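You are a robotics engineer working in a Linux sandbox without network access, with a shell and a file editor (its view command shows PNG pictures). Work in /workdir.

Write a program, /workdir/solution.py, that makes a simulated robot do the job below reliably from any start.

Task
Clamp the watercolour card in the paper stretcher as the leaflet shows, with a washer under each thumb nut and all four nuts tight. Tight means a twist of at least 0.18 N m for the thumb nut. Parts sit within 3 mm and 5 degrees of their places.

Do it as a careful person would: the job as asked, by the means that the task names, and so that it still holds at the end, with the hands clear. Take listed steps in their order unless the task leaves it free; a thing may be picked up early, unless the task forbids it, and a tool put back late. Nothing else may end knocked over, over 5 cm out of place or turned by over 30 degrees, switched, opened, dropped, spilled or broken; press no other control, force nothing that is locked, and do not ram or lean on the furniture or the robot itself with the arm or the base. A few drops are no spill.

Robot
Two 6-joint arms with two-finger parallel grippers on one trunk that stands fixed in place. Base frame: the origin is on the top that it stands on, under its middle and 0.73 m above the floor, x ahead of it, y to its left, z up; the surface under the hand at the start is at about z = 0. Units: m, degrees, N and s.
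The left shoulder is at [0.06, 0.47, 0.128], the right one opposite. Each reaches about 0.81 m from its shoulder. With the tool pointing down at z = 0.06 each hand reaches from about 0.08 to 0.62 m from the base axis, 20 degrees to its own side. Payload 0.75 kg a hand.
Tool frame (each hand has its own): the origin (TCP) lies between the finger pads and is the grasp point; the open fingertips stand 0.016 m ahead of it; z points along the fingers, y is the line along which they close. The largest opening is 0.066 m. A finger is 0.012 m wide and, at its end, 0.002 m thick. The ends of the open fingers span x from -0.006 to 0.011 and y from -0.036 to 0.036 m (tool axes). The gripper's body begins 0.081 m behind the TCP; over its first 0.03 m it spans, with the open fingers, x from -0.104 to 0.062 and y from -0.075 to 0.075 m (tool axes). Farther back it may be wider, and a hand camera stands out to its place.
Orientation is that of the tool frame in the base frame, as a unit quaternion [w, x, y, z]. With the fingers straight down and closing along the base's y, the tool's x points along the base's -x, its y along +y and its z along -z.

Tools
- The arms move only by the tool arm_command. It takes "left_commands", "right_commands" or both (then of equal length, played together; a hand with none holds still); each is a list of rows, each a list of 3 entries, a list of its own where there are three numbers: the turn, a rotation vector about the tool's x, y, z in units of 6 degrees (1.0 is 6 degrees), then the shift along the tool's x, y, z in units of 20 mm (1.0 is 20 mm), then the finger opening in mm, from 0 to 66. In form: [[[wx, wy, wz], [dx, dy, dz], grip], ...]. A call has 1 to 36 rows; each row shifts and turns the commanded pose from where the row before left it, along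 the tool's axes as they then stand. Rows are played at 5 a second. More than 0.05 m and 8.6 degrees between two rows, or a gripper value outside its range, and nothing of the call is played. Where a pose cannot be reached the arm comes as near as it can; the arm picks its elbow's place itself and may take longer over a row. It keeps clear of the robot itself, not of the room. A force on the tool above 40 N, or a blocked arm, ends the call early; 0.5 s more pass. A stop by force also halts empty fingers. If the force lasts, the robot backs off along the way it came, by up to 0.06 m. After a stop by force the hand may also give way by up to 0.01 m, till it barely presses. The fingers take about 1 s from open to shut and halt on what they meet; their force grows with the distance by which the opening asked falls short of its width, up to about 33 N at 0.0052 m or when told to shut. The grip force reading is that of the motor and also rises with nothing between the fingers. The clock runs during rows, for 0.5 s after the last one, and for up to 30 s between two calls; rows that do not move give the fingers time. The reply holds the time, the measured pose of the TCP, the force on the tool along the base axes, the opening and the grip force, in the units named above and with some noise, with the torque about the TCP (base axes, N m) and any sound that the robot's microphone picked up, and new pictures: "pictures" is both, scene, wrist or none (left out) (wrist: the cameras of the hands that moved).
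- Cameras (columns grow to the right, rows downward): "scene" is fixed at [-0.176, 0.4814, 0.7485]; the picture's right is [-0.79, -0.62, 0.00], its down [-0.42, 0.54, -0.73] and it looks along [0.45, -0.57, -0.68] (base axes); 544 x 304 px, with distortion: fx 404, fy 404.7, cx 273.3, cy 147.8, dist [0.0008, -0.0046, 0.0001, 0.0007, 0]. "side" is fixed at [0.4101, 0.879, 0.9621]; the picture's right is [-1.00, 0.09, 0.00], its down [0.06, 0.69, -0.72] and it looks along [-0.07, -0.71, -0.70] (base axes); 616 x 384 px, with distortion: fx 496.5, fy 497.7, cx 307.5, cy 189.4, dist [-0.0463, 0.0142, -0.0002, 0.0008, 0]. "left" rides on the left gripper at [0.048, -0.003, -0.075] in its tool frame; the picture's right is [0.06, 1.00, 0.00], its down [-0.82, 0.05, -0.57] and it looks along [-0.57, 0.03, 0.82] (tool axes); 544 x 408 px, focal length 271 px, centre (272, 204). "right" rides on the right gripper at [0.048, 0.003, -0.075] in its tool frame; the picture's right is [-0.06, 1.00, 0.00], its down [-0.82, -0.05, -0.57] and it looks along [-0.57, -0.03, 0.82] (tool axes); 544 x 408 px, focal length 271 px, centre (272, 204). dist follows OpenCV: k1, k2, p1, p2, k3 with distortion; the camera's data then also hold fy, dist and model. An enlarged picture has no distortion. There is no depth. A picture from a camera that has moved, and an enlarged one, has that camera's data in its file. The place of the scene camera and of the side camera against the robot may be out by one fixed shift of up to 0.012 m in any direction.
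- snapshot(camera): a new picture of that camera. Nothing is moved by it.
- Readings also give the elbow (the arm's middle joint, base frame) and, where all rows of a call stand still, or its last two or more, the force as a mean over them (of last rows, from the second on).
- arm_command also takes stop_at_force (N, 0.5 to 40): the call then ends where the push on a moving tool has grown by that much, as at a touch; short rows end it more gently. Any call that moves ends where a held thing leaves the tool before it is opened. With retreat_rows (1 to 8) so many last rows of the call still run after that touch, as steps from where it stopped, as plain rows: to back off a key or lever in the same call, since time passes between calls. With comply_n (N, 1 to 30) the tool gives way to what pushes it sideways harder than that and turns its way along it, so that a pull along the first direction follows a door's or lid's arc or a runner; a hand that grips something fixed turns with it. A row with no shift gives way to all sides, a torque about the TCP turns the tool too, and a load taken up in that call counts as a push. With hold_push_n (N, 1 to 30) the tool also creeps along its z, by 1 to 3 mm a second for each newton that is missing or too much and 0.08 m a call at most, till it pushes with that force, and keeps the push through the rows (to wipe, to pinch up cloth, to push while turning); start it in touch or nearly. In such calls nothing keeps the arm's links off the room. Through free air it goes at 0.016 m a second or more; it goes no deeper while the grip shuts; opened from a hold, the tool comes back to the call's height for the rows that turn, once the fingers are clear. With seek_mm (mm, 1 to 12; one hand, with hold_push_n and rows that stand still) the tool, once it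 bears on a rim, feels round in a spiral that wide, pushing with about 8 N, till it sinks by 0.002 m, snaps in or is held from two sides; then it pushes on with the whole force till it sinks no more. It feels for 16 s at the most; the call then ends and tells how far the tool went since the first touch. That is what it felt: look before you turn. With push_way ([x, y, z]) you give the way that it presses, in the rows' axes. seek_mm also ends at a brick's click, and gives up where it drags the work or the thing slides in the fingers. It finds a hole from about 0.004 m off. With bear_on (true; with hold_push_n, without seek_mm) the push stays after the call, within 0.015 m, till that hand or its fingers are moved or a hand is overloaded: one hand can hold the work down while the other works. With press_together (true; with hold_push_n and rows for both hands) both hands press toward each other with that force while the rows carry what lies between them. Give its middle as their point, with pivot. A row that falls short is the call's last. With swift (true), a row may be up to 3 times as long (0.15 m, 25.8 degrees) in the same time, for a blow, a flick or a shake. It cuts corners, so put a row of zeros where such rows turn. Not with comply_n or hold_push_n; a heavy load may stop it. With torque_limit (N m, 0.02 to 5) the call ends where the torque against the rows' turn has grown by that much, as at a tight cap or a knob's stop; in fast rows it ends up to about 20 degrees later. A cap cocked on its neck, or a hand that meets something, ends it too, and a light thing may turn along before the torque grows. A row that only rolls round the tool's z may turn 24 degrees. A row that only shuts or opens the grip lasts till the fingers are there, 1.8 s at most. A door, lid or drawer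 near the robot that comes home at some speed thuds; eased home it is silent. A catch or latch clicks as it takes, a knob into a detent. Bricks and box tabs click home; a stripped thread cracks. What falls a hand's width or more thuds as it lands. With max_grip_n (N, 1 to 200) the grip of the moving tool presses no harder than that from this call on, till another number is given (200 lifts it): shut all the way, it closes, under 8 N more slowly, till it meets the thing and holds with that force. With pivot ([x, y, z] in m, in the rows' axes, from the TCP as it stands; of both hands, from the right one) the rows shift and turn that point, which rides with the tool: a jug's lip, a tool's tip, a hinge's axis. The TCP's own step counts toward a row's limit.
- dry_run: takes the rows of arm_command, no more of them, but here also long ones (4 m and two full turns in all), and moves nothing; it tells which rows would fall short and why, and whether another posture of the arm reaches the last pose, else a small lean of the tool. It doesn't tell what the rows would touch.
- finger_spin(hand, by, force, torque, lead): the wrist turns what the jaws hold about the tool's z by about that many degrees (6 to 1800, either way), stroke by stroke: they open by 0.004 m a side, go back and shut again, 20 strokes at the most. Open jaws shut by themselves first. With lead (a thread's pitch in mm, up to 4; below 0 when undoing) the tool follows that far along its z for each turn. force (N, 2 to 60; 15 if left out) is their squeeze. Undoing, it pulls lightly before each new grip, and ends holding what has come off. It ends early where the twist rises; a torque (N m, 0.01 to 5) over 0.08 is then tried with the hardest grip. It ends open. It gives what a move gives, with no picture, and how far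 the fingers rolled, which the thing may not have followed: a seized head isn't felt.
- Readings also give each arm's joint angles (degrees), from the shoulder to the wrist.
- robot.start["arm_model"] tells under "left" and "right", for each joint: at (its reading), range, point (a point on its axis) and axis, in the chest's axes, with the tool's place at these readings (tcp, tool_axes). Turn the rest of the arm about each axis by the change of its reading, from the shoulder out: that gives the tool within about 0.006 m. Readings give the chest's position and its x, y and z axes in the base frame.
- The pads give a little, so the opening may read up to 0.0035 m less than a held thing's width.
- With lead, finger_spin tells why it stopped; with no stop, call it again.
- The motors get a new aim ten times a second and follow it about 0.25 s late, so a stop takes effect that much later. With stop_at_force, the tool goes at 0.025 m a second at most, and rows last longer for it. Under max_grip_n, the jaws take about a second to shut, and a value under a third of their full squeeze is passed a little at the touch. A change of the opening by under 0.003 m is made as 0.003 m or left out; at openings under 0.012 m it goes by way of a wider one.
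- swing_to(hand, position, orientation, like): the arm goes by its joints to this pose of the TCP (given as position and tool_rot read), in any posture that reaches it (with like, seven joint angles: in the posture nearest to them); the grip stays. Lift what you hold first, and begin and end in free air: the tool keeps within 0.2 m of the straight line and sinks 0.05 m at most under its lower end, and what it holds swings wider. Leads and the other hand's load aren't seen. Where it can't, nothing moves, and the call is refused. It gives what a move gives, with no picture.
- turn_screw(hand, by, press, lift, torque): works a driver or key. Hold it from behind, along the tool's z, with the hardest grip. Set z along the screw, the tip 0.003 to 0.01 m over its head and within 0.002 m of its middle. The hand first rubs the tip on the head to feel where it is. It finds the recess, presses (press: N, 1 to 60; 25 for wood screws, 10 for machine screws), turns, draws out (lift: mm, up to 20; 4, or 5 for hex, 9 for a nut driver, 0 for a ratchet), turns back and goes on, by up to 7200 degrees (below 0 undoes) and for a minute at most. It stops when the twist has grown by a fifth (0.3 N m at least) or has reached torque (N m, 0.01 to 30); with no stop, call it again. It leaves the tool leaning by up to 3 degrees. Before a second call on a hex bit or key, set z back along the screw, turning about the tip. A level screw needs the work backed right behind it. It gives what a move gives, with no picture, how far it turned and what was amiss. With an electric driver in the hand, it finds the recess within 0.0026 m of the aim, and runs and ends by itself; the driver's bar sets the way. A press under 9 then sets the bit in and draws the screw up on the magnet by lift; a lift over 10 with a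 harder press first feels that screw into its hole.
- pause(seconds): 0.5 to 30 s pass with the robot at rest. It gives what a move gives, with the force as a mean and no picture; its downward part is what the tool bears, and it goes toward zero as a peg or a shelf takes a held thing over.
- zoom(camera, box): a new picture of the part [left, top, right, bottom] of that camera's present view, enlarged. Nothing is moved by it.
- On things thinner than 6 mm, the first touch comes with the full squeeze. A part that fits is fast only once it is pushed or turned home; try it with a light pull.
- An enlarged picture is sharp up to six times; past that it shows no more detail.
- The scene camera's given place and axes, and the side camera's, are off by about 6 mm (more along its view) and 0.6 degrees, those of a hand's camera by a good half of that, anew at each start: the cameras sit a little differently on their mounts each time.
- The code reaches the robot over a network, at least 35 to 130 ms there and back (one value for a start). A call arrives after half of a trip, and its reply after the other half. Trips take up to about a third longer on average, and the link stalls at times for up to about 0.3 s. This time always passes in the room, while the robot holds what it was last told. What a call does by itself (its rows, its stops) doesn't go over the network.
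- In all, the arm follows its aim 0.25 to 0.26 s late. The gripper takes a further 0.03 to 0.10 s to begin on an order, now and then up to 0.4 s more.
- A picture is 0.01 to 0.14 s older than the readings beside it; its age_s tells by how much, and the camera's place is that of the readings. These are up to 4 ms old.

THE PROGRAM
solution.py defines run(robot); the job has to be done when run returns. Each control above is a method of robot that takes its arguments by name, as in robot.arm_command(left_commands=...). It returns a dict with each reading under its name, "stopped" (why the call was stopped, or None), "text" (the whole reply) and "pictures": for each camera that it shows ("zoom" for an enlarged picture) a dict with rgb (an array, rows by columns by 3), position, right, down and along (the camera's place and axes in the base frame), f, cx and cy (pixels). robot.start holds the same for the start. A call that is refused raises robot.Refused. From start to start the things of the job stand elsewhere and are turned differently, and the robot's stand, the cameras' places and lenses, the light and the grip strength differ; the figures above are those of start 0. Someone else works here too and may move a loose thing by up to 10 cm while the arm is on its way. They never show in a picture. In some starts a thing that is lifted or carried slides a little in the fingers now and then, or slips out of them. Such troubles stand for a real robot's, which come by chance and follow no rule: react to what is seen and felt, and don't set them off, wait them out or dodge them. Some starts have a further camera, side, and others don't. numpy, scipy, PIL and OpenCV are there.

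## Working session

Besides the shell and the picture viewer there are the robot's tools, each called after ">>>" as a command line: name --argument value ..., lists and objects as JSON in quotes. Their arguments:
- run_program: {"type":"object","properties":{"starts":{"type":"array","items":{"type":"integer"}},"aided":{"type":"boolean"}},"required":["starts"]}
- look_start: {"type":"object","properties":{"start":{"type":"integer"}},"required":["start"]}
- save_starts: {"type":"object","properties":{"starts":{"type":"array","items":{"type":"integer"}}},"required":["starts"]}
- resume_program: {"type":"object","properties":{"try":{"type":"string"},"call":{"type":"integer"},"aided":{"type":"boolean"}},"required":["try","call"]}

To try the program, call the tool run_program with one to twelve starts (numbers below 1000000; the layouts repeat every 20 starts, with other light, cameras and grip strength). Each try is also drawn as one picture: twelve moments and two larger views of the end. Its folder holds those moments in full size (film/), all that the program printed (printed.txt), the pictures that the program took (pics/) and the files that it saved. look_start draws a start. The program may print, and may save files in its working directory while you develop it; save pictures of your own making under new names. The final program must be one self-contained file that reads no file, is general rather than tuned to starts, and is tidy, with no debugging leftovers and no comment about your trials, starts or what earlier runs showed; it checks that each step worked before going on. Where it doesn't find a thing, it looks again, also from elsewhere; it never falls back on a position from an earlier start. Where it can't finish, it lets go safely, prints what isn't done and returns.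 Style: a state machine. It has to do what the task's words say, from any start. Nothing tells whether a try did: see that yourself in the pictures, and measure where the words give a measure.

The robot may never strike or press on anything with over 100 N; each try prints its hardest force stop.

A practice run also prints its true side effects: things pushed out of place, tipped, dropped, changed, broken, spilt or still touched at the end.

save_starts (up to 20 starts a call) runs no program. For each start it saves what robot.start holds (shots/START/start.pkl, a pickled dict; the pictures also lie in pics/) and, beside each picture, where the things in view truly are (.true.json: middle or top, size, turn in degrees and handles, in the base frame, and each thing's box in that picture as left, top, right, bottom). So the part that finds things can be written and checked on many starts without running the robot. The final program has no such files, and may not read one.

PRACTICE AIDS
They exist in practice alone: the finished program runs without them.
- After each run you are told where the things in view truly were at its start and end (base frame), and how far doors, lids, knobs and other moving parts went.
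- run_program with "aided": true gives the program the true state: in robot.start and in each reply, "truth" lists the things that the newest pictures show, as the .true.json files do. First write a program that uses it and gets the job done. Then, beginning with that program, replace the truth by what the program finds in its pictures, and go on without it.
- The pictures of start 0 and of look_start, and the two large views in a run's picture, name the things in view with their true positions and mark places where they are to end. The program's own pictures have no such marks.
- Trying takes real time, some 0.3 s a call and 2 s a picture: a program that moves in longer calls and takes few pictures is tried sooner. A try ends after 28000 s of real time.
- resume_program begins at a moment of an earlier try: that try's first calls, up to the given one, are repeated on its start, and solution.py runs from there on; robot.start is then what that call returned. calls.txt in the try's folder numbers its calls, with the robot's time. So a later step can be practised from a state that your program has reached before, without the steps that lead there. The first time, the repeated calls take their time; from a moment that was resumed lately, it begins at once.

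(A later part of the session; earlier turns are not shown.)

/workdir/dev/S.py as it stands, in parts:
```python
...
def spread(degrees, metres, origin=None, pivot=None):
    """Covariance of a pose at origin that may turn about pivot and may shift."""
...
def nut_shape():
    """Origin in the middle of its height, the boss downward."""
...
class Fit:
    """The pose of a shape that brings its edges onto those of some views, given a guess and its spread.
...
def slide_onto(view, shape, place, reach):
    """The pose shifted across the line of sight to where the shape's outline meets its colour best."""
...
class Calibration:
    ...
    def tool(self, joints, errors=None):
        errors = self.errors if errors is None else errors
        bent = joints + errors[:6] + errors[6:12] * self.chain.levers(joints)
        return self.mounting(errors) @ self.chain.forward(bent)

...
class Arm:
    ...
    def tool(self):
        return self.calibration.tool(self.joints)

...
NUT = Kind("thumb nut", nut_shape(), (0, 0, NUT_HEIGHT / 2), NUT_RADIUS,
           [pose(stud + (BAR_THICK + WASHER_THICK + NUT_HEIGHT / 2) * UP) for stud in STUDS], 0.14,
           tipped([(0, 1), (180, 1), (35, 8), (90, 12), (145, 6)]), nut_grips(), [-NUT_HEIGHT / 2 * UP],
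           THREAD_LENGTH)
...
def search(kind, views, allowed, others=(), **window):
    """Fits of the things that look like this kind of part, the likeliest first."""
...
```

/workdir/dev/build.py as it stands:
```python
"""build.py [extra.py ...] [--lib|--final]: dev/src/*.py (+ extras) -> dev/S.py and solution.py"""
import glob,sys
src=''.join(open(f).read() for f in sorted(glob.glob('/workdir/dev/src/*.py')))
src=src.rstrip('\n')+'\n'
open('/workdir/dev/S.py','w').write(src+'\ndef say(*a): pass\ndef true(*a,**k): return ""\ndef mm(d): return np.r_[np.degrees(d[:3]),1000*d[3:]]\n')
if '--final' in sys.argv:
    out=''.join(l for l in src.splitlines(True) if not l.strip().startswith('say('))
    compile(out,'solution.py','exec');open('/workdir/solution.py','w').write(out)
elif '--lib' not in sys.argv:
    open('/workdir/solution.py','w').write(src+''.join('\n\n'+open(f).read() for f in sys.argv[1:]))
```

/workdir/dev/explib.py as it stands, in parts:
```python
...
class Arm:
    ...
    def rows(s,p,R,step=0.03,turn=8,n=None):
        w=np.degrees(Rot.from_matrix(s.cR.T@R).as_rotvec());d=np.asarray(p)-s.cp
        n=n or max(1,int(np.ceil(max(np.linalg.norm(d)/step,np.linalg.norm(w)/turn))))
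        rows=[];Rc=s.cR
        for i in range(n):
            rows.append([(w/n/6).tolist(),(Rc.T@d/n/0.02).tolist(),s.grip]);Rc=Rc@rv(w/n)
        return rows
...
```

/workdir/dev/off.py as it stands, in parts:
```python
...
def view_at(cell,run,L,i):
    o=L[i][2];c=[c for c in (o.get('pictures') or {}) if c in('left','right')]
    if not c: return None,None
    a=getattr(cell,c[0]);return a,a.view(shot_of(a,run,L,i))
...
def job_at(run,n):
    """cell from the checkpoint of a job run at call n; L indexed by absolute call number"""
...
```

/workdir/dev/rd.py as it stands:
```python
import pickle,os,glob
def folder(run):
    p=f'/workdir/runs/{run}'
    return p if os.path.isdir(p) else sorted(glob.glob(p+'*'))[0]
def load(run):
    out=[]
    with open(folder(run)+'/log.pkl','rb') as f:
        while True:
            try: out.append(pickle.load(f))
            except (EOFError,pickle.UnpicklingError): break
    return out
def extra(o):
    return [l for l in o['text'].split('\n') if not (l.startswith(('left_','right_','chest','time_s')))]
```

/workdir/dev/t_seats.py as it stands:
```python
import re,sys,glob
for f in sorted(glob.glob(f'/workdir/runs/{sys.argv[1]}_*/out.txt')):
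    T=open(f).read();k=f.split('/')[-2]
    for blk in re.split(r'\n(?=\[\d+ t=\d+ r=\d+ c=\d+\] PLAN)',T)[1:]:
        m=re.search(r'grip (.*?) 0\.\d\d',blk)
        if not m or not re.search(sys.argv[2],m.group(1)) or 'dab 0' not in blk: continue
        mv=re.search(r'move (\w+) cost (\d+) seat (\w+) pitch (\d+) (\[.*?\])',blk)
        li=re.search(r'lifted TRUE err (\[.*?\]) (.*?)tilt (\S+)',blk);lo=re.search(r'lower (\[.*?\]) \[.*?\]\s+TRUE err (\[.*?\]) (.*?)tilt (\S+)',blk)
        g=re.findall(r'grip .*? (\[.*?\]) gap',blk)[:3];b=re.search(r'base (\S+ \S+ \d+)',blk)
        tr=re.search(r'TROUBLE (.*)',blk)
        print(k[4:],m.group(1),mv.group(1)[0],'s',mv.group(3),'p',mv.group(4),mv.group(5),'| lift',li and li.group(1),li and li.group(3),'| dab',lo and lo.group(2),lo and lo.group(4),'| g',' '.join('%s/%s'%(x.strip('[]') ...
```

```bash
cd /workdir/dev; cat > t_zero.py <<'E'
import sys; sys.path.insert(0,'/workdir/dev')
from rd import load
from dbg import *
rows_=[]
for run in sys.argv[1:]:
    L=load(run)
    for i in range(2,len(L)):
        name,k,o=L[i];p=L[i-1][2]
        if name!='arm_command': continue
        h='left' if 'left_commands' in k else 'right';rows=k[h+'_commands']
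        sh=np.abs([r[1] for r in rows]).sum();rot=np.abs([r[0][:2] for r in rows]).sum();roll=6*abs(sum(r[0][2] for r in rows))
        if sh>1e-6 or rot>1e-6: continue
        q=np.array(o[h+'_joint angles']);dq=q-p[h+'_joint angles']
        g0=1000*p[h+'_finger_gap'];g=rows[-1][2]
        kind='shut' if g==0 and g0-1000*o[h+'_finger_gap']>3 else 'open' if g-g0>3 else 'held' if g==0 else 'free'
        kind+=' roll' if roll>30 else ' small' if roll>1 else ''
        pk=L[i-1][1].get(h+'_commands') or []
        rows_.append((kind,q[3],dq[1],dq[3],1000*(o[h+'_position'][2]-p[h+'_position'][2]),len(pk),run[-2:],i))
    del L
import collections
for kind in sorted({r[0] for r in rows_}):
    for lo,hi in ((0,42),(42,55),(55,70),(70,150)):
        R=np.array([r[2:5] for r in rows_ if r[0]==kind and lo<=r[1]<hi])
        if len(R): print(f'{kind:12s} q3 {lo}-{hi} n {len(R):3d} mean',R.mean(0),'sd',R.std(0),'max',np.abs(R).max(0))
for r in rows_:
    if r[0]=='shut' and abs(r[4])>2.5: print(r)
E
python3 t_zero.py 025_start9 025_start13 025_start15 025_start0
```

```text
free         q3 42-55 n   5 mean [-0.06  0.1   0.1 ] sd [0.12 0.2  0.23] max [0.3 0.5 0.5]
free         q3 55-70 n   1 mean [ 0.  -0.1  0.4] sd [0. 0. 0.] max [0.  0.1 0.4]
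free         q3 70-150 n  17 mean [ 0.02  0.02 -0.14] sd [0.05 0.04 0.32] max [0.2 0.1 0.8]
free roll    q3 0-42 n  16 mean [ 0.08 -0.24  0.21] sd [0.35 0.63 3.24] max [0.9 1.6 7.5]
free roll    q3 42-55 n  13 mean [-0.05 -0.11  0.87] sd [0.05 0.28 1.44] max [0.1 0.7 3.3]
free roll    q3 55-70 n   8 mean [ 0.05  0.05 -0.51] sd [0.13 0.33 2.45] max [0.4 0.7 6.3]
free roll    q3 70-150 n  79 mean [ 0.01  0.02 -0.2 ] sd [0.08 0.11 0.87] max [0.3 0.5 3.7]
free small   q3 42-55 n   1 mean [ 0.   0.1 -0.3] sd [0. 0. 0.] max [0.  0.1 0.3]
free small   q3 70-150 n   5 mean [-0.02  0.12 -0.6 ] sd [0.17 0.07 0.84] max [0.3 0.2 1.9]
held         q3 55-70 n   1 mean [ 0.1 -0.2 -0.3] sd [0. 0. 0.] max [0.1 0.2 0.3]
held roll    q3 0-42 n  11 mean [-0.04  0.13 -0.3 ] sd [0.21 0.43 1.07] max [0.6 1.3 2.4]
held roll    q3 42-55 n  16 mean [ 0.01  0.12 -0.57] sd [0.12 0.24 0.4 ] max [0.2 0.5 1. ]
held roll    q3 55-70 n   6 mean [ 0.05 -0.03 -0.43] sd [0.08 0.23 0.29] max [0.1 0.4 0.8]
held roll    q3 70-150 n  74 mean [ 0.02  0.09 -0.6 ] sd [0.05 0.06 0.22] max [0.1 0.2 1. ]
held small   q3 0-42 n   4 mean [0.   0.   0.02] sd [0.   0.   0.04] max [0.  0.  0.1]
held small   q3 42-55 n  10 mean [-0.01  0.02  0.03] sd [0.08 0.18 0.1 ] max [0.2 0.4 0.3]
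held small   q3 55-70 n   4 mean [0. 0. 0.] sd [0.   0.07 0.  ] max [0.  0.1 0. ]
held small   q3 70-150 n  69 mean [-0.01  0.01  0.  ] sd [0.03 0.05 0.09] max [0.1 0.1 0.4]
open         q3 0-42 n  15 mean [ 0.02  0.15 -0.85] sd [0.09 0.24 1.37] max [0.3 0.7 3.4]
open         q3 42-55 n  26 mean [ 0.04  0.02 -0.31] sd [0.09 0.19 1.03] max [0.2 0.5 3. ]
open         q3 55-70 n  29 mean [ 0.02  0.1  -0.46] sd [0.05 0.18 0.72] max [0.1 0.6 2.3]
open         q3 70-150 n 137 mean [ 0.02  0.03 -0.26] sd [0.06 0.09 0.69] max [0.3 0.5 4. ]
shut         q3 0-42 n  15 mean [ 0.01  0.09 -0.53] sd [0.11 0.55 2.97] max [0.3 1.6 8.3]
shut         q3 42-55 n  19 mean [-0.02  0.04 -0.34] sd [0.1  0.2  0.86] max [0.3 0.5 2.7]
shut         q3 55-70 n  21 mean [ 0.    0.12 -0.41] sd [0.07 0.14 0.76] max [0.2 0.5 2.7]
shut         q3 70-150 n 155 mean [ 0.02  0.05 -0.29] sd [0.07 0.07 0.44] max [0.4 0.3 2.8]
('shut', np.float64(69.9), np.float64(-0.10000000000000142), np.float64(0.5), -2.700000000000008, 1, 't9', 767)
('shut', np.float64(34.1), np.float64(0.0), np.float64(1.6000000000000014), -8.300000000000002, 1, 't9', 848)
('shut', np.float64(33.3), np.float64(0.19999999999999574), np.float64(0.5999999999999943), -4.900000000000001, 1, 't9', 862)
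('shut', np.float64(95.4), np.float64(0.3000000000000007), np.float64(0.0), -2.799999999999997, 2, '13', 181)
('shut', np.float64(38.0), np.float64(0.20000000000000284), np.float64(-1.1000000000000014), 4.299999999999998, 1, '13', 717)
('shut', np.float64(41.7), np.float64(-0.30000000000000426), np.float64(-0.29999999999999716), 3.799999999999998, 1, '13', 754)
('shut', np.float64(43.3), np.float64(0.0), np.float64(0.5), -2.699999999999994, 1, '15', 1029)
```

```bash
cd /workdir; python3 dev/t_seats.py 025 'washer|nut' 2>/dev/null| sed -E 's/\| lift.*\| dab/| dab/' | cut -c1-200; sed -n 610,676p runs/025_start15/out.txt | grep -v "grip " | cut -c1-170; grep -h stance runs/025*/out.txt | sort | uniq -c
```

```text
start0 washer l s 1 p 0 [ 3.   0.  12.8] | dab [ 0.1 -0.8  0.2] 0/0 | g 15.92/-1.02 1.13/0.48 0.49/0.24 | base 0.57 0.41 304 | n 1 
start0 washer l s 3 p 4 [ 3.    0.   13.14] | dab [-0.9 -0.5 -0.4] 1/1 | g -18.42/-1.54 17.82/0.68 0.81/0.28 | base 0.59 0.20 206 | n 4 
start0 washer r s 0 p 0 [ 3.   0.  12.8] | dab [-0.2 -0.  -0.4] 4/9 | g -0.41/-0.3 -9.4/0.76 -3.1/-0.42 | base 0.70 0.44 220 | n 3 
start0 washer r s 2 p 0 [ 3.   0.  12.8] | dab [-0.  -0.4 -0.1] 1/10 | g -1.05/-0.05 -10.63/0.46 -1.09/0.04 | base 0.58 0.47 103 | n 1 
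start0 thumb nut r s 0 p 5 [ 0.96  0.   10.99] | dab [ 0.1 -0.1  0.4] 1/0 | g -0.73/-0.28 0.1/0.03 0.64/0.39 | base 0.74 0.48 140 | n 1 
start0 thumb nut l s 1 p 10 [ 1.78  0.   10.96] | dab [-0.8  0.4  0.1] 3/3 | g 0.21/-1.21 0.04/0.07 3.37/0.08 | base 0.61 0.37 268 | n 2 
start0 thumb nut r s 2 p 0 [ 1.  0. 11.] | dab [-0.4 -0.6  0.8] 0/1 | g -0.13/-0.3 0.56/0.04 0.01/-0.01 | base 0.59 0.51 95 | n 2 
start0 thumb nut l s 3 p 10 [ 1.78  0.   10.96] | dab [-0.8  1.1  0.8] 1/1 | g -0.28/-1.57 0.24/0.13 -0.03/-0.06 | base 0.63 0.55 106 | n 6 
start13 washer l s 1 p 0 [ 3.   0.  12.8] | dab [-1.1 -0.2 -1.1] 9/12 | g -10.21/0.44 -1.57/-0.29 -8.86/-0.92 | base 0.62 0.55 74 | n 1 
start13 washer l s 3 p 8 [ 3.    0.   13.47] | dab [ 0.8  0.7 -2.1] 16/1 | g 0.41/-0.12 0.36/0.2 -15.96/-0.89 | base 0.60 0.45 117 | n 1 
start13 washer r s 2 p 0 [ 3.   0.  12.8] | dab [ 0.5  1.2 -1. ] 11/1 | g 0.81/0.51 -0.6/-0.06 -10.57/0.64 | base 0.61 0.45 104 | n 1 
start13 washer r s 0 p 8 [ 3.    0.   13.47] | dab [-0.   0.2 -0.1] 5/9 | g 2.01/-0.12 -10.68/-0.4 4.07/0.22 | base 0.66 0.57 128 | n 1 
start13 thumb nut r s 2 p 0 [ 1.  0. 11.] | dab [0.4 1.  1. ] 0/0 | g -0.05/-0.15 0.4/0.15 0.01/0. | base 0.63 0.59 114 | n 1 
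start13 thumb nut l s 1 p 0 [ 1.  0. 11.] | dab [-1.1  1.   1.4] 0/0 | g 0.19/-1.97 -0.17/0.09 0.04/0.02 | base 0.60 0.39 236 | n 7 
start13 thumb nut l s 3 p 10 [ 1.78  0.   10.96] | dab [-1.6  1.   1.1] 0/1 | g -0.4/-0.14 0.21/0.16 0.19/0.09 | base 0.69 0.67 108 | n 6 e way for the left arm
start13 thumb nut r s 0 p 5 [ 1.39  0.   10.99] | dab [0.2 0.2 0.3] 1/1 | g 0.41/-0.07 0.09/0.02 1.31/0.11 | base 0.69 0.40 252 | n 1 
start15 washer l s 1 p 0 [ 3.   0.  12.8] | dab [-0.4 -0.1 -2.3] 6/15 | g -19.89/-1.11 4.3/0.64 -5.95/-0.65 | base 0.54 0.38 39 | n 1 
start15 washer l s 3 p 8 [ 3.    0.   13.47] | dab [-0.1 -0.3 -0.3] 1/0 | g 0.01/-0.49 -0.15/-0.03 -0.45/-0.04 | base 0.65 0.50 117 | n 9  cannot reach that far
start15 washer l s 3 p 8 [ 3.    0.   13.47] | dab [-0.4 -0.4 -0.3] 1/1 | g 0.5/-0.96 -0.19/-0.07 -0.36/0.01 | base 0.63 0.51 121 | n 2 
start15 washer r s 2 p 0 [ 3.   0.  12.8] | dab [-0.3  0.8  0. ] 1/1 | g -0.34/0.76 0.24/0. 0.42/0.06 | base 0.72 0.70 69 | n 1 
start15 washer r s 0 p 0 [ 3.   0.  12.8] | dab [-0.5  0.5 -0.4] 1/1 | g -1.45/-0.4 0.86/0.33 -0.78/0.03 | base 0.70 0.54 183 | n 1 
start15 thumb nut l s 1 p 10 [ 0.91  0.   10.96] | dab [-0.6  0.5  0.9] 1/1 | g -1.11/-0.15 2.31/0.54 1.04/0.13 | base 0.61 0.50 85 | n 5 
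start15 thumb nut l s 3 p 10 [ 1.78  0.   10.96] | dab [-0.8  0.6  0.6] 1/1 | g -0.31/-0.19 0.19/0.22 -0.32/-0.19 | base 0.71 0.67 106 | n 5 
start15 thumb nut r s 2 p 5 [ 0.96  0.   10.99] | dab [-0.3  0.6  0.6] 0/1 | g 0.53/0.3 -0.15/-0.18 0.13/-0.2 | base 0.71 0.65 57 | n 1 
start15 thumb nut r s 0 p 0 [ 1.  0. 11.] | dab [-0.7  0.   0.6] 0/0 | g 0.12/-0.28 -0.01/-0.15 -0.15/-0.08 | base 0.76 0.56 212 | n 1 
start9 washer l s 1 p 0 [ 3.   0.  12.8] | dab [ 0.4  0.5 -1. ] 0/13 | g -15.6/-0.82 -5.67/-0.73 -0.39/1.06 | base 0.72 0.67 177 | n 1 
start9 washer l s 3 p 16 [ 3.   0.  14.1] | dab [ 0.9 -0.9  0. ] 0/0 | g 0.17/-0.12 -0.21/0.02 0.48/0.09 | base 0.72 0.60 119 | n 4 
start9 washer r s 2 p 8 [ 3.    0.   13.47] | dab [-0.2 -0.7  0.4] 0/1 | g -0.33/-1.41 -0.5/-0.06 0./-0.08 | base 0.58 0.46 118 | n 1 
start9 washer r s 0 p 8 [ 3.    0.   13.47] | dab [-0.5 -1.   0.8] 5/4 | g 0.26/-4.02 -0.14/-0.12 5.34/0.02 | base 0.60 0.53 279 | n 2 
start9 thumb nut l s 1 p 5 [ 1.39  0.   10.99] | dab [0.3 0.3 1.3] 7/7 | g 0.23/-0.44 0.31/0.12 7.92/0.08 | base 0.78 0.62 286 | n 2 
start9 thumb nut l s 3 p 10 [ 1.78  0.   10.96] | dab [-0.5 -0.2  0.8] 0/0 | g 0.25/-0.16 0.23/0.24 0.28/0. | base 0.65 0.62 107 | n 1 ers missed a thumb nut
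[614 t=1143 r=832 c=97] VERIFY 
   base 0.71 0.64 616 [ 0.   -0.   -0.03 -0.13 -0.29  0.16]
   seated? 0.84 0.70 2 [-0.59  2.23  0.   -0.18 -0.49 -0.11]     TRUE err [-0.1  0.   0.2]  tilt 2/0 [0.278, 0.055, 0.054] #616
[616 t=1148 r=836 c=98] CHOOSE 
[616 t=1148 r=836 c=98] INSPECT washer [297. 205.  20.]
   inspect washer [297.28 204.46  21.42] tilt 0 0.84 [0.88 0.86]
[618 t=1157 r=841 c=99] PLAN 
   move left cost 8 seat 3 pitch 8 [ 3.    0.   13.47] [438.8   67.24  57.28]
[618 t=1157 r=841 c=99] TAKE 
   check washer 0.90 0.87 [ 0.05 -0.09  0.   -0.17 -0.02  0.59]     TRUE err [0.6 0.3 0. ]  tilt 0/0 [0.3, 0.193, 0.022] #619
   check washer 0.88 0.84 [ 0.01 -0.03  0.    0.04 -0.04 -0.1 ]     TRUE err [ 0.6  0.2 -0.1]  tilt 0/0 [0.3, 0.193, 0.022] #622
   at grasp [ 0.06 -0.02 -0.09  0.73 -0.73 -0.74] [ 3.3 -4.7 -0.8]
   check washer 0.86 0.83 [-0.05 -0.2  -0.   -0.32 -0.22  0.08]     TRUE err [ 0.3  0.  -0. ]  tilt 0/0 [0.3, 0.193, 0.022] #624
   shut gap 19.1
   lifted TRUE err [ 0.6  0.  -0.1]  tilt 0/0 [0.3, 0.193, 0.052] #626
[626 t=1169 r=852 c=99] SEAT 
   base 0.65 0.50 117 [-0.    0.   -0.22 -0.01 -0.03 -0.02]
   dab 0 [0. 0. 0. 0. 0. 0.]
   over [ 0.08  0.23  0.21 -0.26  0.61 -1.3 ] [-1.4  1.4 -3.7]
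   lower [-0.64 -0.62 -0.24  1.42 -0.78  2.99] [ 1.3 -1.6  5.3]     TRUE err [-0.1 -0.3 -0.3]  tilt 1/0 [0.444, 0.055, 0.071] #635
   dab 1 [ 0.    0.    0.24 -0.16  0.12  0.  ]
   lower [ 0.14  0.02 -0.08 -1.01  1.61 -2.66] [ 0.   0.6 -4.1]     TRUE err [ 0.3  0.2 -0.4]  tilt 0/0 [0.441, 0.057, 0.075] #636
   over [ 0.19  0.29  0.12 -0.76  1.28 -2.25] [ 1.1 -2.9 -2.3]
   lower [-0.32 -0.72 -0.15  1.76 -1.23  2.94] [ 4.7 -5.6  7.8]     TRUE err [ 0.1 -0.7 -0.3]  tilt 1/0 [0.444, 0.055, 0.071] #644
   dab 2 [-0.   -0.   -0.   -0.29  0.14  0.  ]
   lower [ 0.03 -0.06  0.    0.21 -0.08 -0.94] [-3.5  5.5 -1.8]     TRUE err [-0.6 -0.5 -0.7]  tilt 0/0 [0.443, 0.056, 0.077] #645
   over [ 0.27 -0.08 -0.07 -0.64  0.62 -1.42] [ 3.6 -3.9  2. ]
   lower [-0.07 -0.3  -0.06  0.39 -0.59  4.  ] [ 0.6 -2.1  2.2]     TRUE err [-0.4  0.  -0.2]  tilt 0/0 [0.443, 0.055, 0.072] #653
   dab 3 [-0.    0.   -0.17 -0.19  0.72  0.  ]
   lower [-0.19  0.22  0.12  0.47  1.24 -1.19] [-0.4 -0.5 -2.1]     TRUE err [-0.2 -0.6  0.1]  tilt 0/0 [0.443, 0.058, 0.076] #654
   over [ 0.04 -0.07  0.09  0.03  0.35  0.2 ] [-5.8  5.9 -1.8]
   lower [-0.29 -0.2  -0.29  0.55 -0.84  2.58] [-0.7  0.5  3.1]     TRUE err [-0.2 -0.7  0.3]  tilt 0/0 [0.443, 0.056, 0.07] #658
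   dab 4 [-0.    0.   -0.31 -0.78  0.59  0.  ]
   lower [ 0.03 -0.08 -0.14  1.22  0.48 -0.43] [-1.3  1.8 -1.5]     TRUE err [-0.1 -0.5 -0.2]  tilt 0/0 [0.443, 0.057, 0.077] #659
   over [ 0.14 -0.05 -0.08 -0.2  -0.57 -1.22] [ 7.4 -7.8  0.1]
   lower [ 0.24 -0.04 -0.13 -0.03 -0.95  3.65] [ 5.1 -6.2  1.2]     TRUE err [-0.3  0.1  0.4]  tilt 0/0 [0.442, 0.055, 0.071] #664
   dab 5 [-0.    0.   -0.16 -0.12  1.17 -0.  ]
   lower [ 0.47  0.37 -0.23 -1.06  0.26 -1.8 ] [-1.1  0.4 -3.7]     TRUE err [-0.7 -0.1 -0.5]  tilt 1/1 [0.442, 0.057, 0.076] #665
   over [-0.02 -0.15 -0.09  0.12 -0.25 -0.22] [ 7.8 -9.6  0.3]
   lower [-0.48 -0.04  0.11  0.53 -0.34  2.82] [-1.5  1.5  4.1]     TRUE err [-0.1  0.3 -0.4]  tilt 0/1 [0.443, 0.056, 0.071] #668
   dab 6 [-0.   -0.    0.05 -0.92  1.15 -0.  ]
   lower [ 0.05  0.16  0.28  0.3   1.2  -1.82] [-0.4  0.1 -4. ]     TRUE err [-0.1 -0.2 -0.6]  tilt 0/1 [0.442, 0.058, 0.076] #669
   over [ 0.1  -0.18 -0.24  0.07  0.21  0.82] [-0.5  1.6  0.7]
   lower [-0.42  0.07 -0.24 -0.23 -1.02  3.59] [ 1.6 -0.9  2.2]     TRUE err [ 0.3 -0.4 -0.7]  tilt 0/0 [0.441, 0.056, 0.072] #675
   dab 7 [ 0.   -0.    0.26 -0.44  1.58  0.  ]
   lower [ 0.1   0.13  0.01  0.06  1.18 -0.54] [-5.4  7.1 -1.3]     TRUE err [ 0.1  0.2 -0.3]  tilt 0/1 [0.442, 0.058, 0.077] #676
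   over [-0.02 -0.18 -0.03  0.53 -0.01 -1.56] [ 0.7 -2.1  2.3]
   lower [-0.42 -0.07  0.09  0.99 -0.79  3.02] [-0.2  0.6  2.5]     TRUE err [ 0.   0.3 -0.2]  tilt 0/1 [0.443, 0.056, 0.071] #684
   dab 8 [-0.   -0.   -0.45 -1.03  1.51 -0.  ]
      5    stance left cost 0 lean 0
      1    stance left cost 10 lean 0
      1    stance left cost 24 lean 7
      1    stance left cost 7 lean 0
      1    stance left cost 8 lean 0
      1    stance left cost 9 lean 0
      8    stance right cost 0 lean 0
```

```bash
cd /workdir; cat > dev/t_dabs.py <<'E'
import re,sys,glob,numpy as np
np.set_printoptions(precision=1,suppress=True,linewidth=250)
v=lambda s:np.array(s.split(),float)
for f in sorted(glob.glob(f'/workdir/runs/{sys.argv[1]}_*/out.txt')):
    T=open(f).read();k=f.split('/')[-2]
    for blk in re.split(r'\n(?=\[\d+ t=\d+ r=\d+ c=\d+\] PLAN)',T)[1:]:
        m=re.search(r'grip (.*?) 0\.\d\d',blk)
        if not m or not re.search(sys.argv[2],m.group(1)) or 'dab 0' not in blk: continue
        mv=re.search(r'move (\w+) cost (\d+) seat (\w+)',blk);out=[]
        for d in re.split(r'\n   dab ',blk)[1:]:
            aim=v(re.search(r'\[(.*?)\]',d).group(1));lo=re.findall(r'lower \[(.*?)\]',d.split('over')[1] if 'over' in d else '')
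            if not lo: continue
            a=v(lo[0])+aim;out.append('(%.1f %.1f z%.1f%s)'%(a[3],a[4],a[5]-3.5,' y%.1f p%.1f'%(a[2],max(abs(a[0]),abs(a[1]))) if 'bar' in m.group(1) else '')+('*%.1f'%(v(lo[1])[5]-6.5) if len(lo)>1 else ''))
        print(k[4:],m.group(1)[:5],mv.group(1)[0],mv.group(3),' '.join(out))
E
python3 dev/t_dabs.py 025 'washer|nut|short' | grep ") (" | cut -c1-260
```

```text
start0 short r 1 (-0.6 1.2 z-0.2 y0.1 p0.2) (0.3 0.5 z-0.4 y0.3 p0.2) (-0.3 -0.1 z-2.4 y0.0 p0.1)*-5.2
start0 short r 0 (-0.7 1.5 z0.3 y0.1 p0.7) (-0.8 -0.1 z0.5 y0.2 p0.5) (1.1 -0.3 z-3.2 y-0.1 p0.0)*-7.0
start0 washe l 3 (1.5 -0.2 z-0.4) (0.6 -0.6 z-0.5) (0.6 0.7 z-0.4) (-0.4 -0.7 z-3.4)*-5.5
start0 washe r 0 (1.0 2.1 z-1.5)*-3.2 (0.1 0.9 z-1.0) (0.8 0.2 z-2.8)*-6.0
start0 thumb l 1 (0.7 -0.9 z-0.1) (-0.9 0.9 z-2.4)*-5.0
start0 thumb r 2 (0.6 0.0 z0.5) (-0.3 0.6 z-2.5)*-6.4
start0 thumb l 3 (1.6 -0.1 z0.5) (0.9 -0.9 z0.3) (-0.2 -0.3 z-0.2) (0.0 0.4 z-0.3) (-0.7 -1.0 z0.7) (-1.2 1.0 z-2.7)*-5.6
start1 short r 0 (-0.1 0.7 z-0.1 y0.3 p0.3) (-0.3 0.3 z-0.3 y0.3 p0.3) (0.8 -0.3 z-3.4 y-0.1 p0.3)*-6.0
start13 short r 1 (0.8 0.0 z-1.1 y-0.0 p0.1) (-0.7 0.2 z-2.5 y-0.2 p0.8)*-4.6 (-0.3 0.5 z-3.5 y0.1 p0.3)*-6.0
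start13 short r 0 (1.3 1.7 z-0.0 y-0.0 p0.7) (0.8 1.8 z0.0 y0.3 p0.7) (-0.9 -0.6 z-0.3 y-0.2 p0.4) (1.7 0.4 z-0.0 y0.2 p0.1) (-0.7 0.3 z-0.8 y0.4 p0.7) (1.8 -0.7 z0.6 y0.3 p0.4) (0.6 0.7 z0.4 y0.1 p0.3) (-1.1 -1.4 z-5.9 y0.1 p0.1)*-6.1
start13 thumb l 1 (0.5 -0.3 z1.0) (-1.2 0.2 z-0.3) (-0.6 0.2 z-0.0) (0.2 0.1 z0.8) (0.6 0.4 z0.8) (-0.8 -1.1 z1.0) (-0.4 0.5 z-1.9)*-4.8
start13 thumb l 3 (-0.7 -0.0 z-0.2) (1.7 -0.5 z0.5) (-0.7 -0.3 z-0.4) (0.6 0.5 z0.4) (1.2 1.9 z0.5) (-0.9 -0.0 z-3.3)*-5.5
start15 short r 1 (1.3 1.1 z-0.4 y-0.1 p0.3) (0.8 0.4 z-0.4 y-0.3 p0.3) (-0.3 -0.4 z-0.5 y0.1 p0.2) (-0.0 1.8 z-0.3 y-0.0 p0.2) (-0.7 1.3 z-2.4 y-0.2 p0.2)*-5.1
start15 short r 0 (0.8 1.4 z0.0 y0.1 p0.7) (-0.7 0.1 z-0.2 y0.1 p0.1) (0.6 -0.3 z-1.3 y0.1 p0.9) (1.2 -0.5 z-3.2 y-0.3 p0.2)*-6.0
start15 washe l 3 (1.4 -0.8 z-0.5) (1.6 -1.1 z-0.6) (0.1 -0.4 z0.5) (0.4 -0.1 z-0.9) (-0.8 -0.4 z0.1) (0.4 0.8 z-0.7) (-1.2 0.1 z0.1) (0.6 0.8 z-0.5)
start15 washe l 3 (1.3 0.2 z-0.6) (0.4 -0.2 z-1.7)*-6.1
start15 thumb l 1 (-0.1 -0.5 z0.5) (-0.1 0.2 z0.0) (0.3 0.5 z-0.1) (-0.5 -2.0 z0.4) (-0.7 1.0 z-2.7)*-4.1
start15 thumb l 3 (0.5 -0.7 z0.3) (0.3 -0.2 z-0.3) (0.2 -0.2 z-0.2) (0.3 0.3 z-0.8) (-0.6 1.0 z-5.2)*-5.1
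start9 short r 0 (0.6 0.8 z-0.1 y-0.2 p0.2) (-0.2 1.5 z-0.0 y0.2 p0.5) (-1.3 1.0 z0.1 y0.0 p0.1) (1.6 -0.2 z0.8 y-0.1 p0.6) (0.2 0.7 z-0.4 y0.0 p0.3) (-1.2 -0.6 z-0.1 y-0.1 p0.1) (1.1 -0.0 z2.1 y0.1 p0.6) (0.2 -0.9 z-3.1 y0.2 p0.2)*-3.1 (-0.0 1.2 z1.1 y0.1 p0.
start9 short r 0 (0.2 1.7 z1.0 y0.2 p0.2) (1.8 -1.1 z-2.0 y-0.1 p0.2)*-5.8
start9 short l 0 (0.8 -2.0 z0.8 y0.0 p1.0) (0.7 -0.6 z-2.1 y-0.1 p0.3)*-6.2
start9 washe l 3 (0.4 -0.6 z-0.9) (0.3 0.2 z-1.0) (0.0 -2.4 z0.1) (-0.9 -0.1 z-1.7)*-4.8
start9 washe r 0 (0.8 0.5 z0.2) (-0.6 -0.1 z-3.4)*-5.6
start9 thumb l 1 (1.0 -1.6 z0.7) (0.6 0.0 z-1.9)*-5.0
```

```bash
cd /workdir/dev; python3 build.py --lib; cat > t_nutr.py <<'E'
from off import *
import re
for run in ('025_start13','025_start15','025_start0'):
    L=load(run);T=open(folder(run)+'/out.txt').read().split('\n')
    cks=sorted(int(f.split('ck_')[1].split('_')[0]) for f in glob.glob(folder(run)+'/ck_*'))
    res={}
    for l in T:
        m=re.search(r'^      nut .*\[(0\.\d+), (-?0\.\d+), 0\.064\] #(\d+)',l)
        if not m: continue
        i=int(m.group(3));cell=job_at(run,max(c for c in cks if c<i));a,v=view_at(cell,run,L,i)
        if a is None: continue
        nut=min((p for p in cell.parts if p.kind is NUT),key=lambda p:np.linalg.norm(p.place[:2,3]-a.tool[:2,3]))
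        home=cell.base@NUT.seats[nut.seat]
        for r in (.01265,.0128,.01295):
            S.NUT_RADIUS=r;sh=S.nut_shape()
            f=Fit([v],sh,slide_onto(v,sh,home,30),spread(.5,.003),(14,8,4,3))
            res.setdefault((a.name,r),[]).append([1000*(f.place[2,3]-home[2,3]),f.support])
    for k,x in sorted(res.items()): print(run,k,len(x),np.mean(x,0),np.std(x,0))
E
python3 t_nutr.py
```

```text
025_start13 ('left', 0.01265) 8 [0.68 0.85] [0.27 0.03]
025_start13 ('left', 0.0128) 8 [-0.19  0.85] [0.26 0.03]
025_start13 ('left', 0.01295) 8 [-1.06  0.84] [0.25 0.03]
025_start13 ('right', 0.01265) 8 [0.39 0.81] [0.3  0.02]
025_start13 ('right', 0.0128) 8 [-0.45  0.81] [0.3  0.02]
025_start13 ('right', 0.01295) 8 [-1.29  0.81] [0.3  0.02]
025_start15 ('left', 0.01265) 8 [0.65 0.89] [0.35 0.03]
025_start15 ('left', 0.0128) 8 [-0.18  0.88] [0.34 0.03]
025_start15 ('left', 0.01295) 8 [-1.02  0.88] [0.32 0.03]
025_start15 ('right', 0.01265) 8 [0.73 0.85] [0.23 0.03]
025_start15 ('right', 0.0128) 8 [-0.13  0.85] [0.24 0.03]
025_start15 ('right', 0.01295) 8 [-1.    0.85] [0.25 0.03]
025_start0 ('left', 0.01265) 14 [0.84 0.83] [0.3  0.04]
025_start0 ('left', 0.0128) 14 [-0.06  0.83] [0.28 0.04]
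025_start0 ('left', 0.01295) 14 [-0.96  0.82] [0.28 0.04]
025_start0 ('right', 0.01265) 18 [0.66 0.84] [0.21 0.03]
025_start0 ('right', 0.0128) 18 [-0.25  0.84] [0.22 0.03]
025_start0 ('right', 0.01295) 18 [-1.16  0.84] [0.29 0.03]
```

```bash
cd /workdir; wc -l dev/src/*
```

```text
    56 dev/src/00_head.py
    99 dev/src/10_geometry.py
   193 dev/src/20_shapes.py
   246 dev/src/30_vision.py
   129 dev/src/40_kinematics.py
   217 dev/src/50_arm.py
    42 dev/src/55_room.py
   111 dev/src/58_parts.py
   136 dev/src/60_finding.py
   201 dev/src/70_cell.py
   197 dev/src/72_eyes.py
   161 dev/src/75_plan.py
   175 dev/src/80_hands.py
   147 dev/src/82_card.py
    97 dev/src/85_nuts.py
   184 dev/src/90_job.py
  2391 total
```

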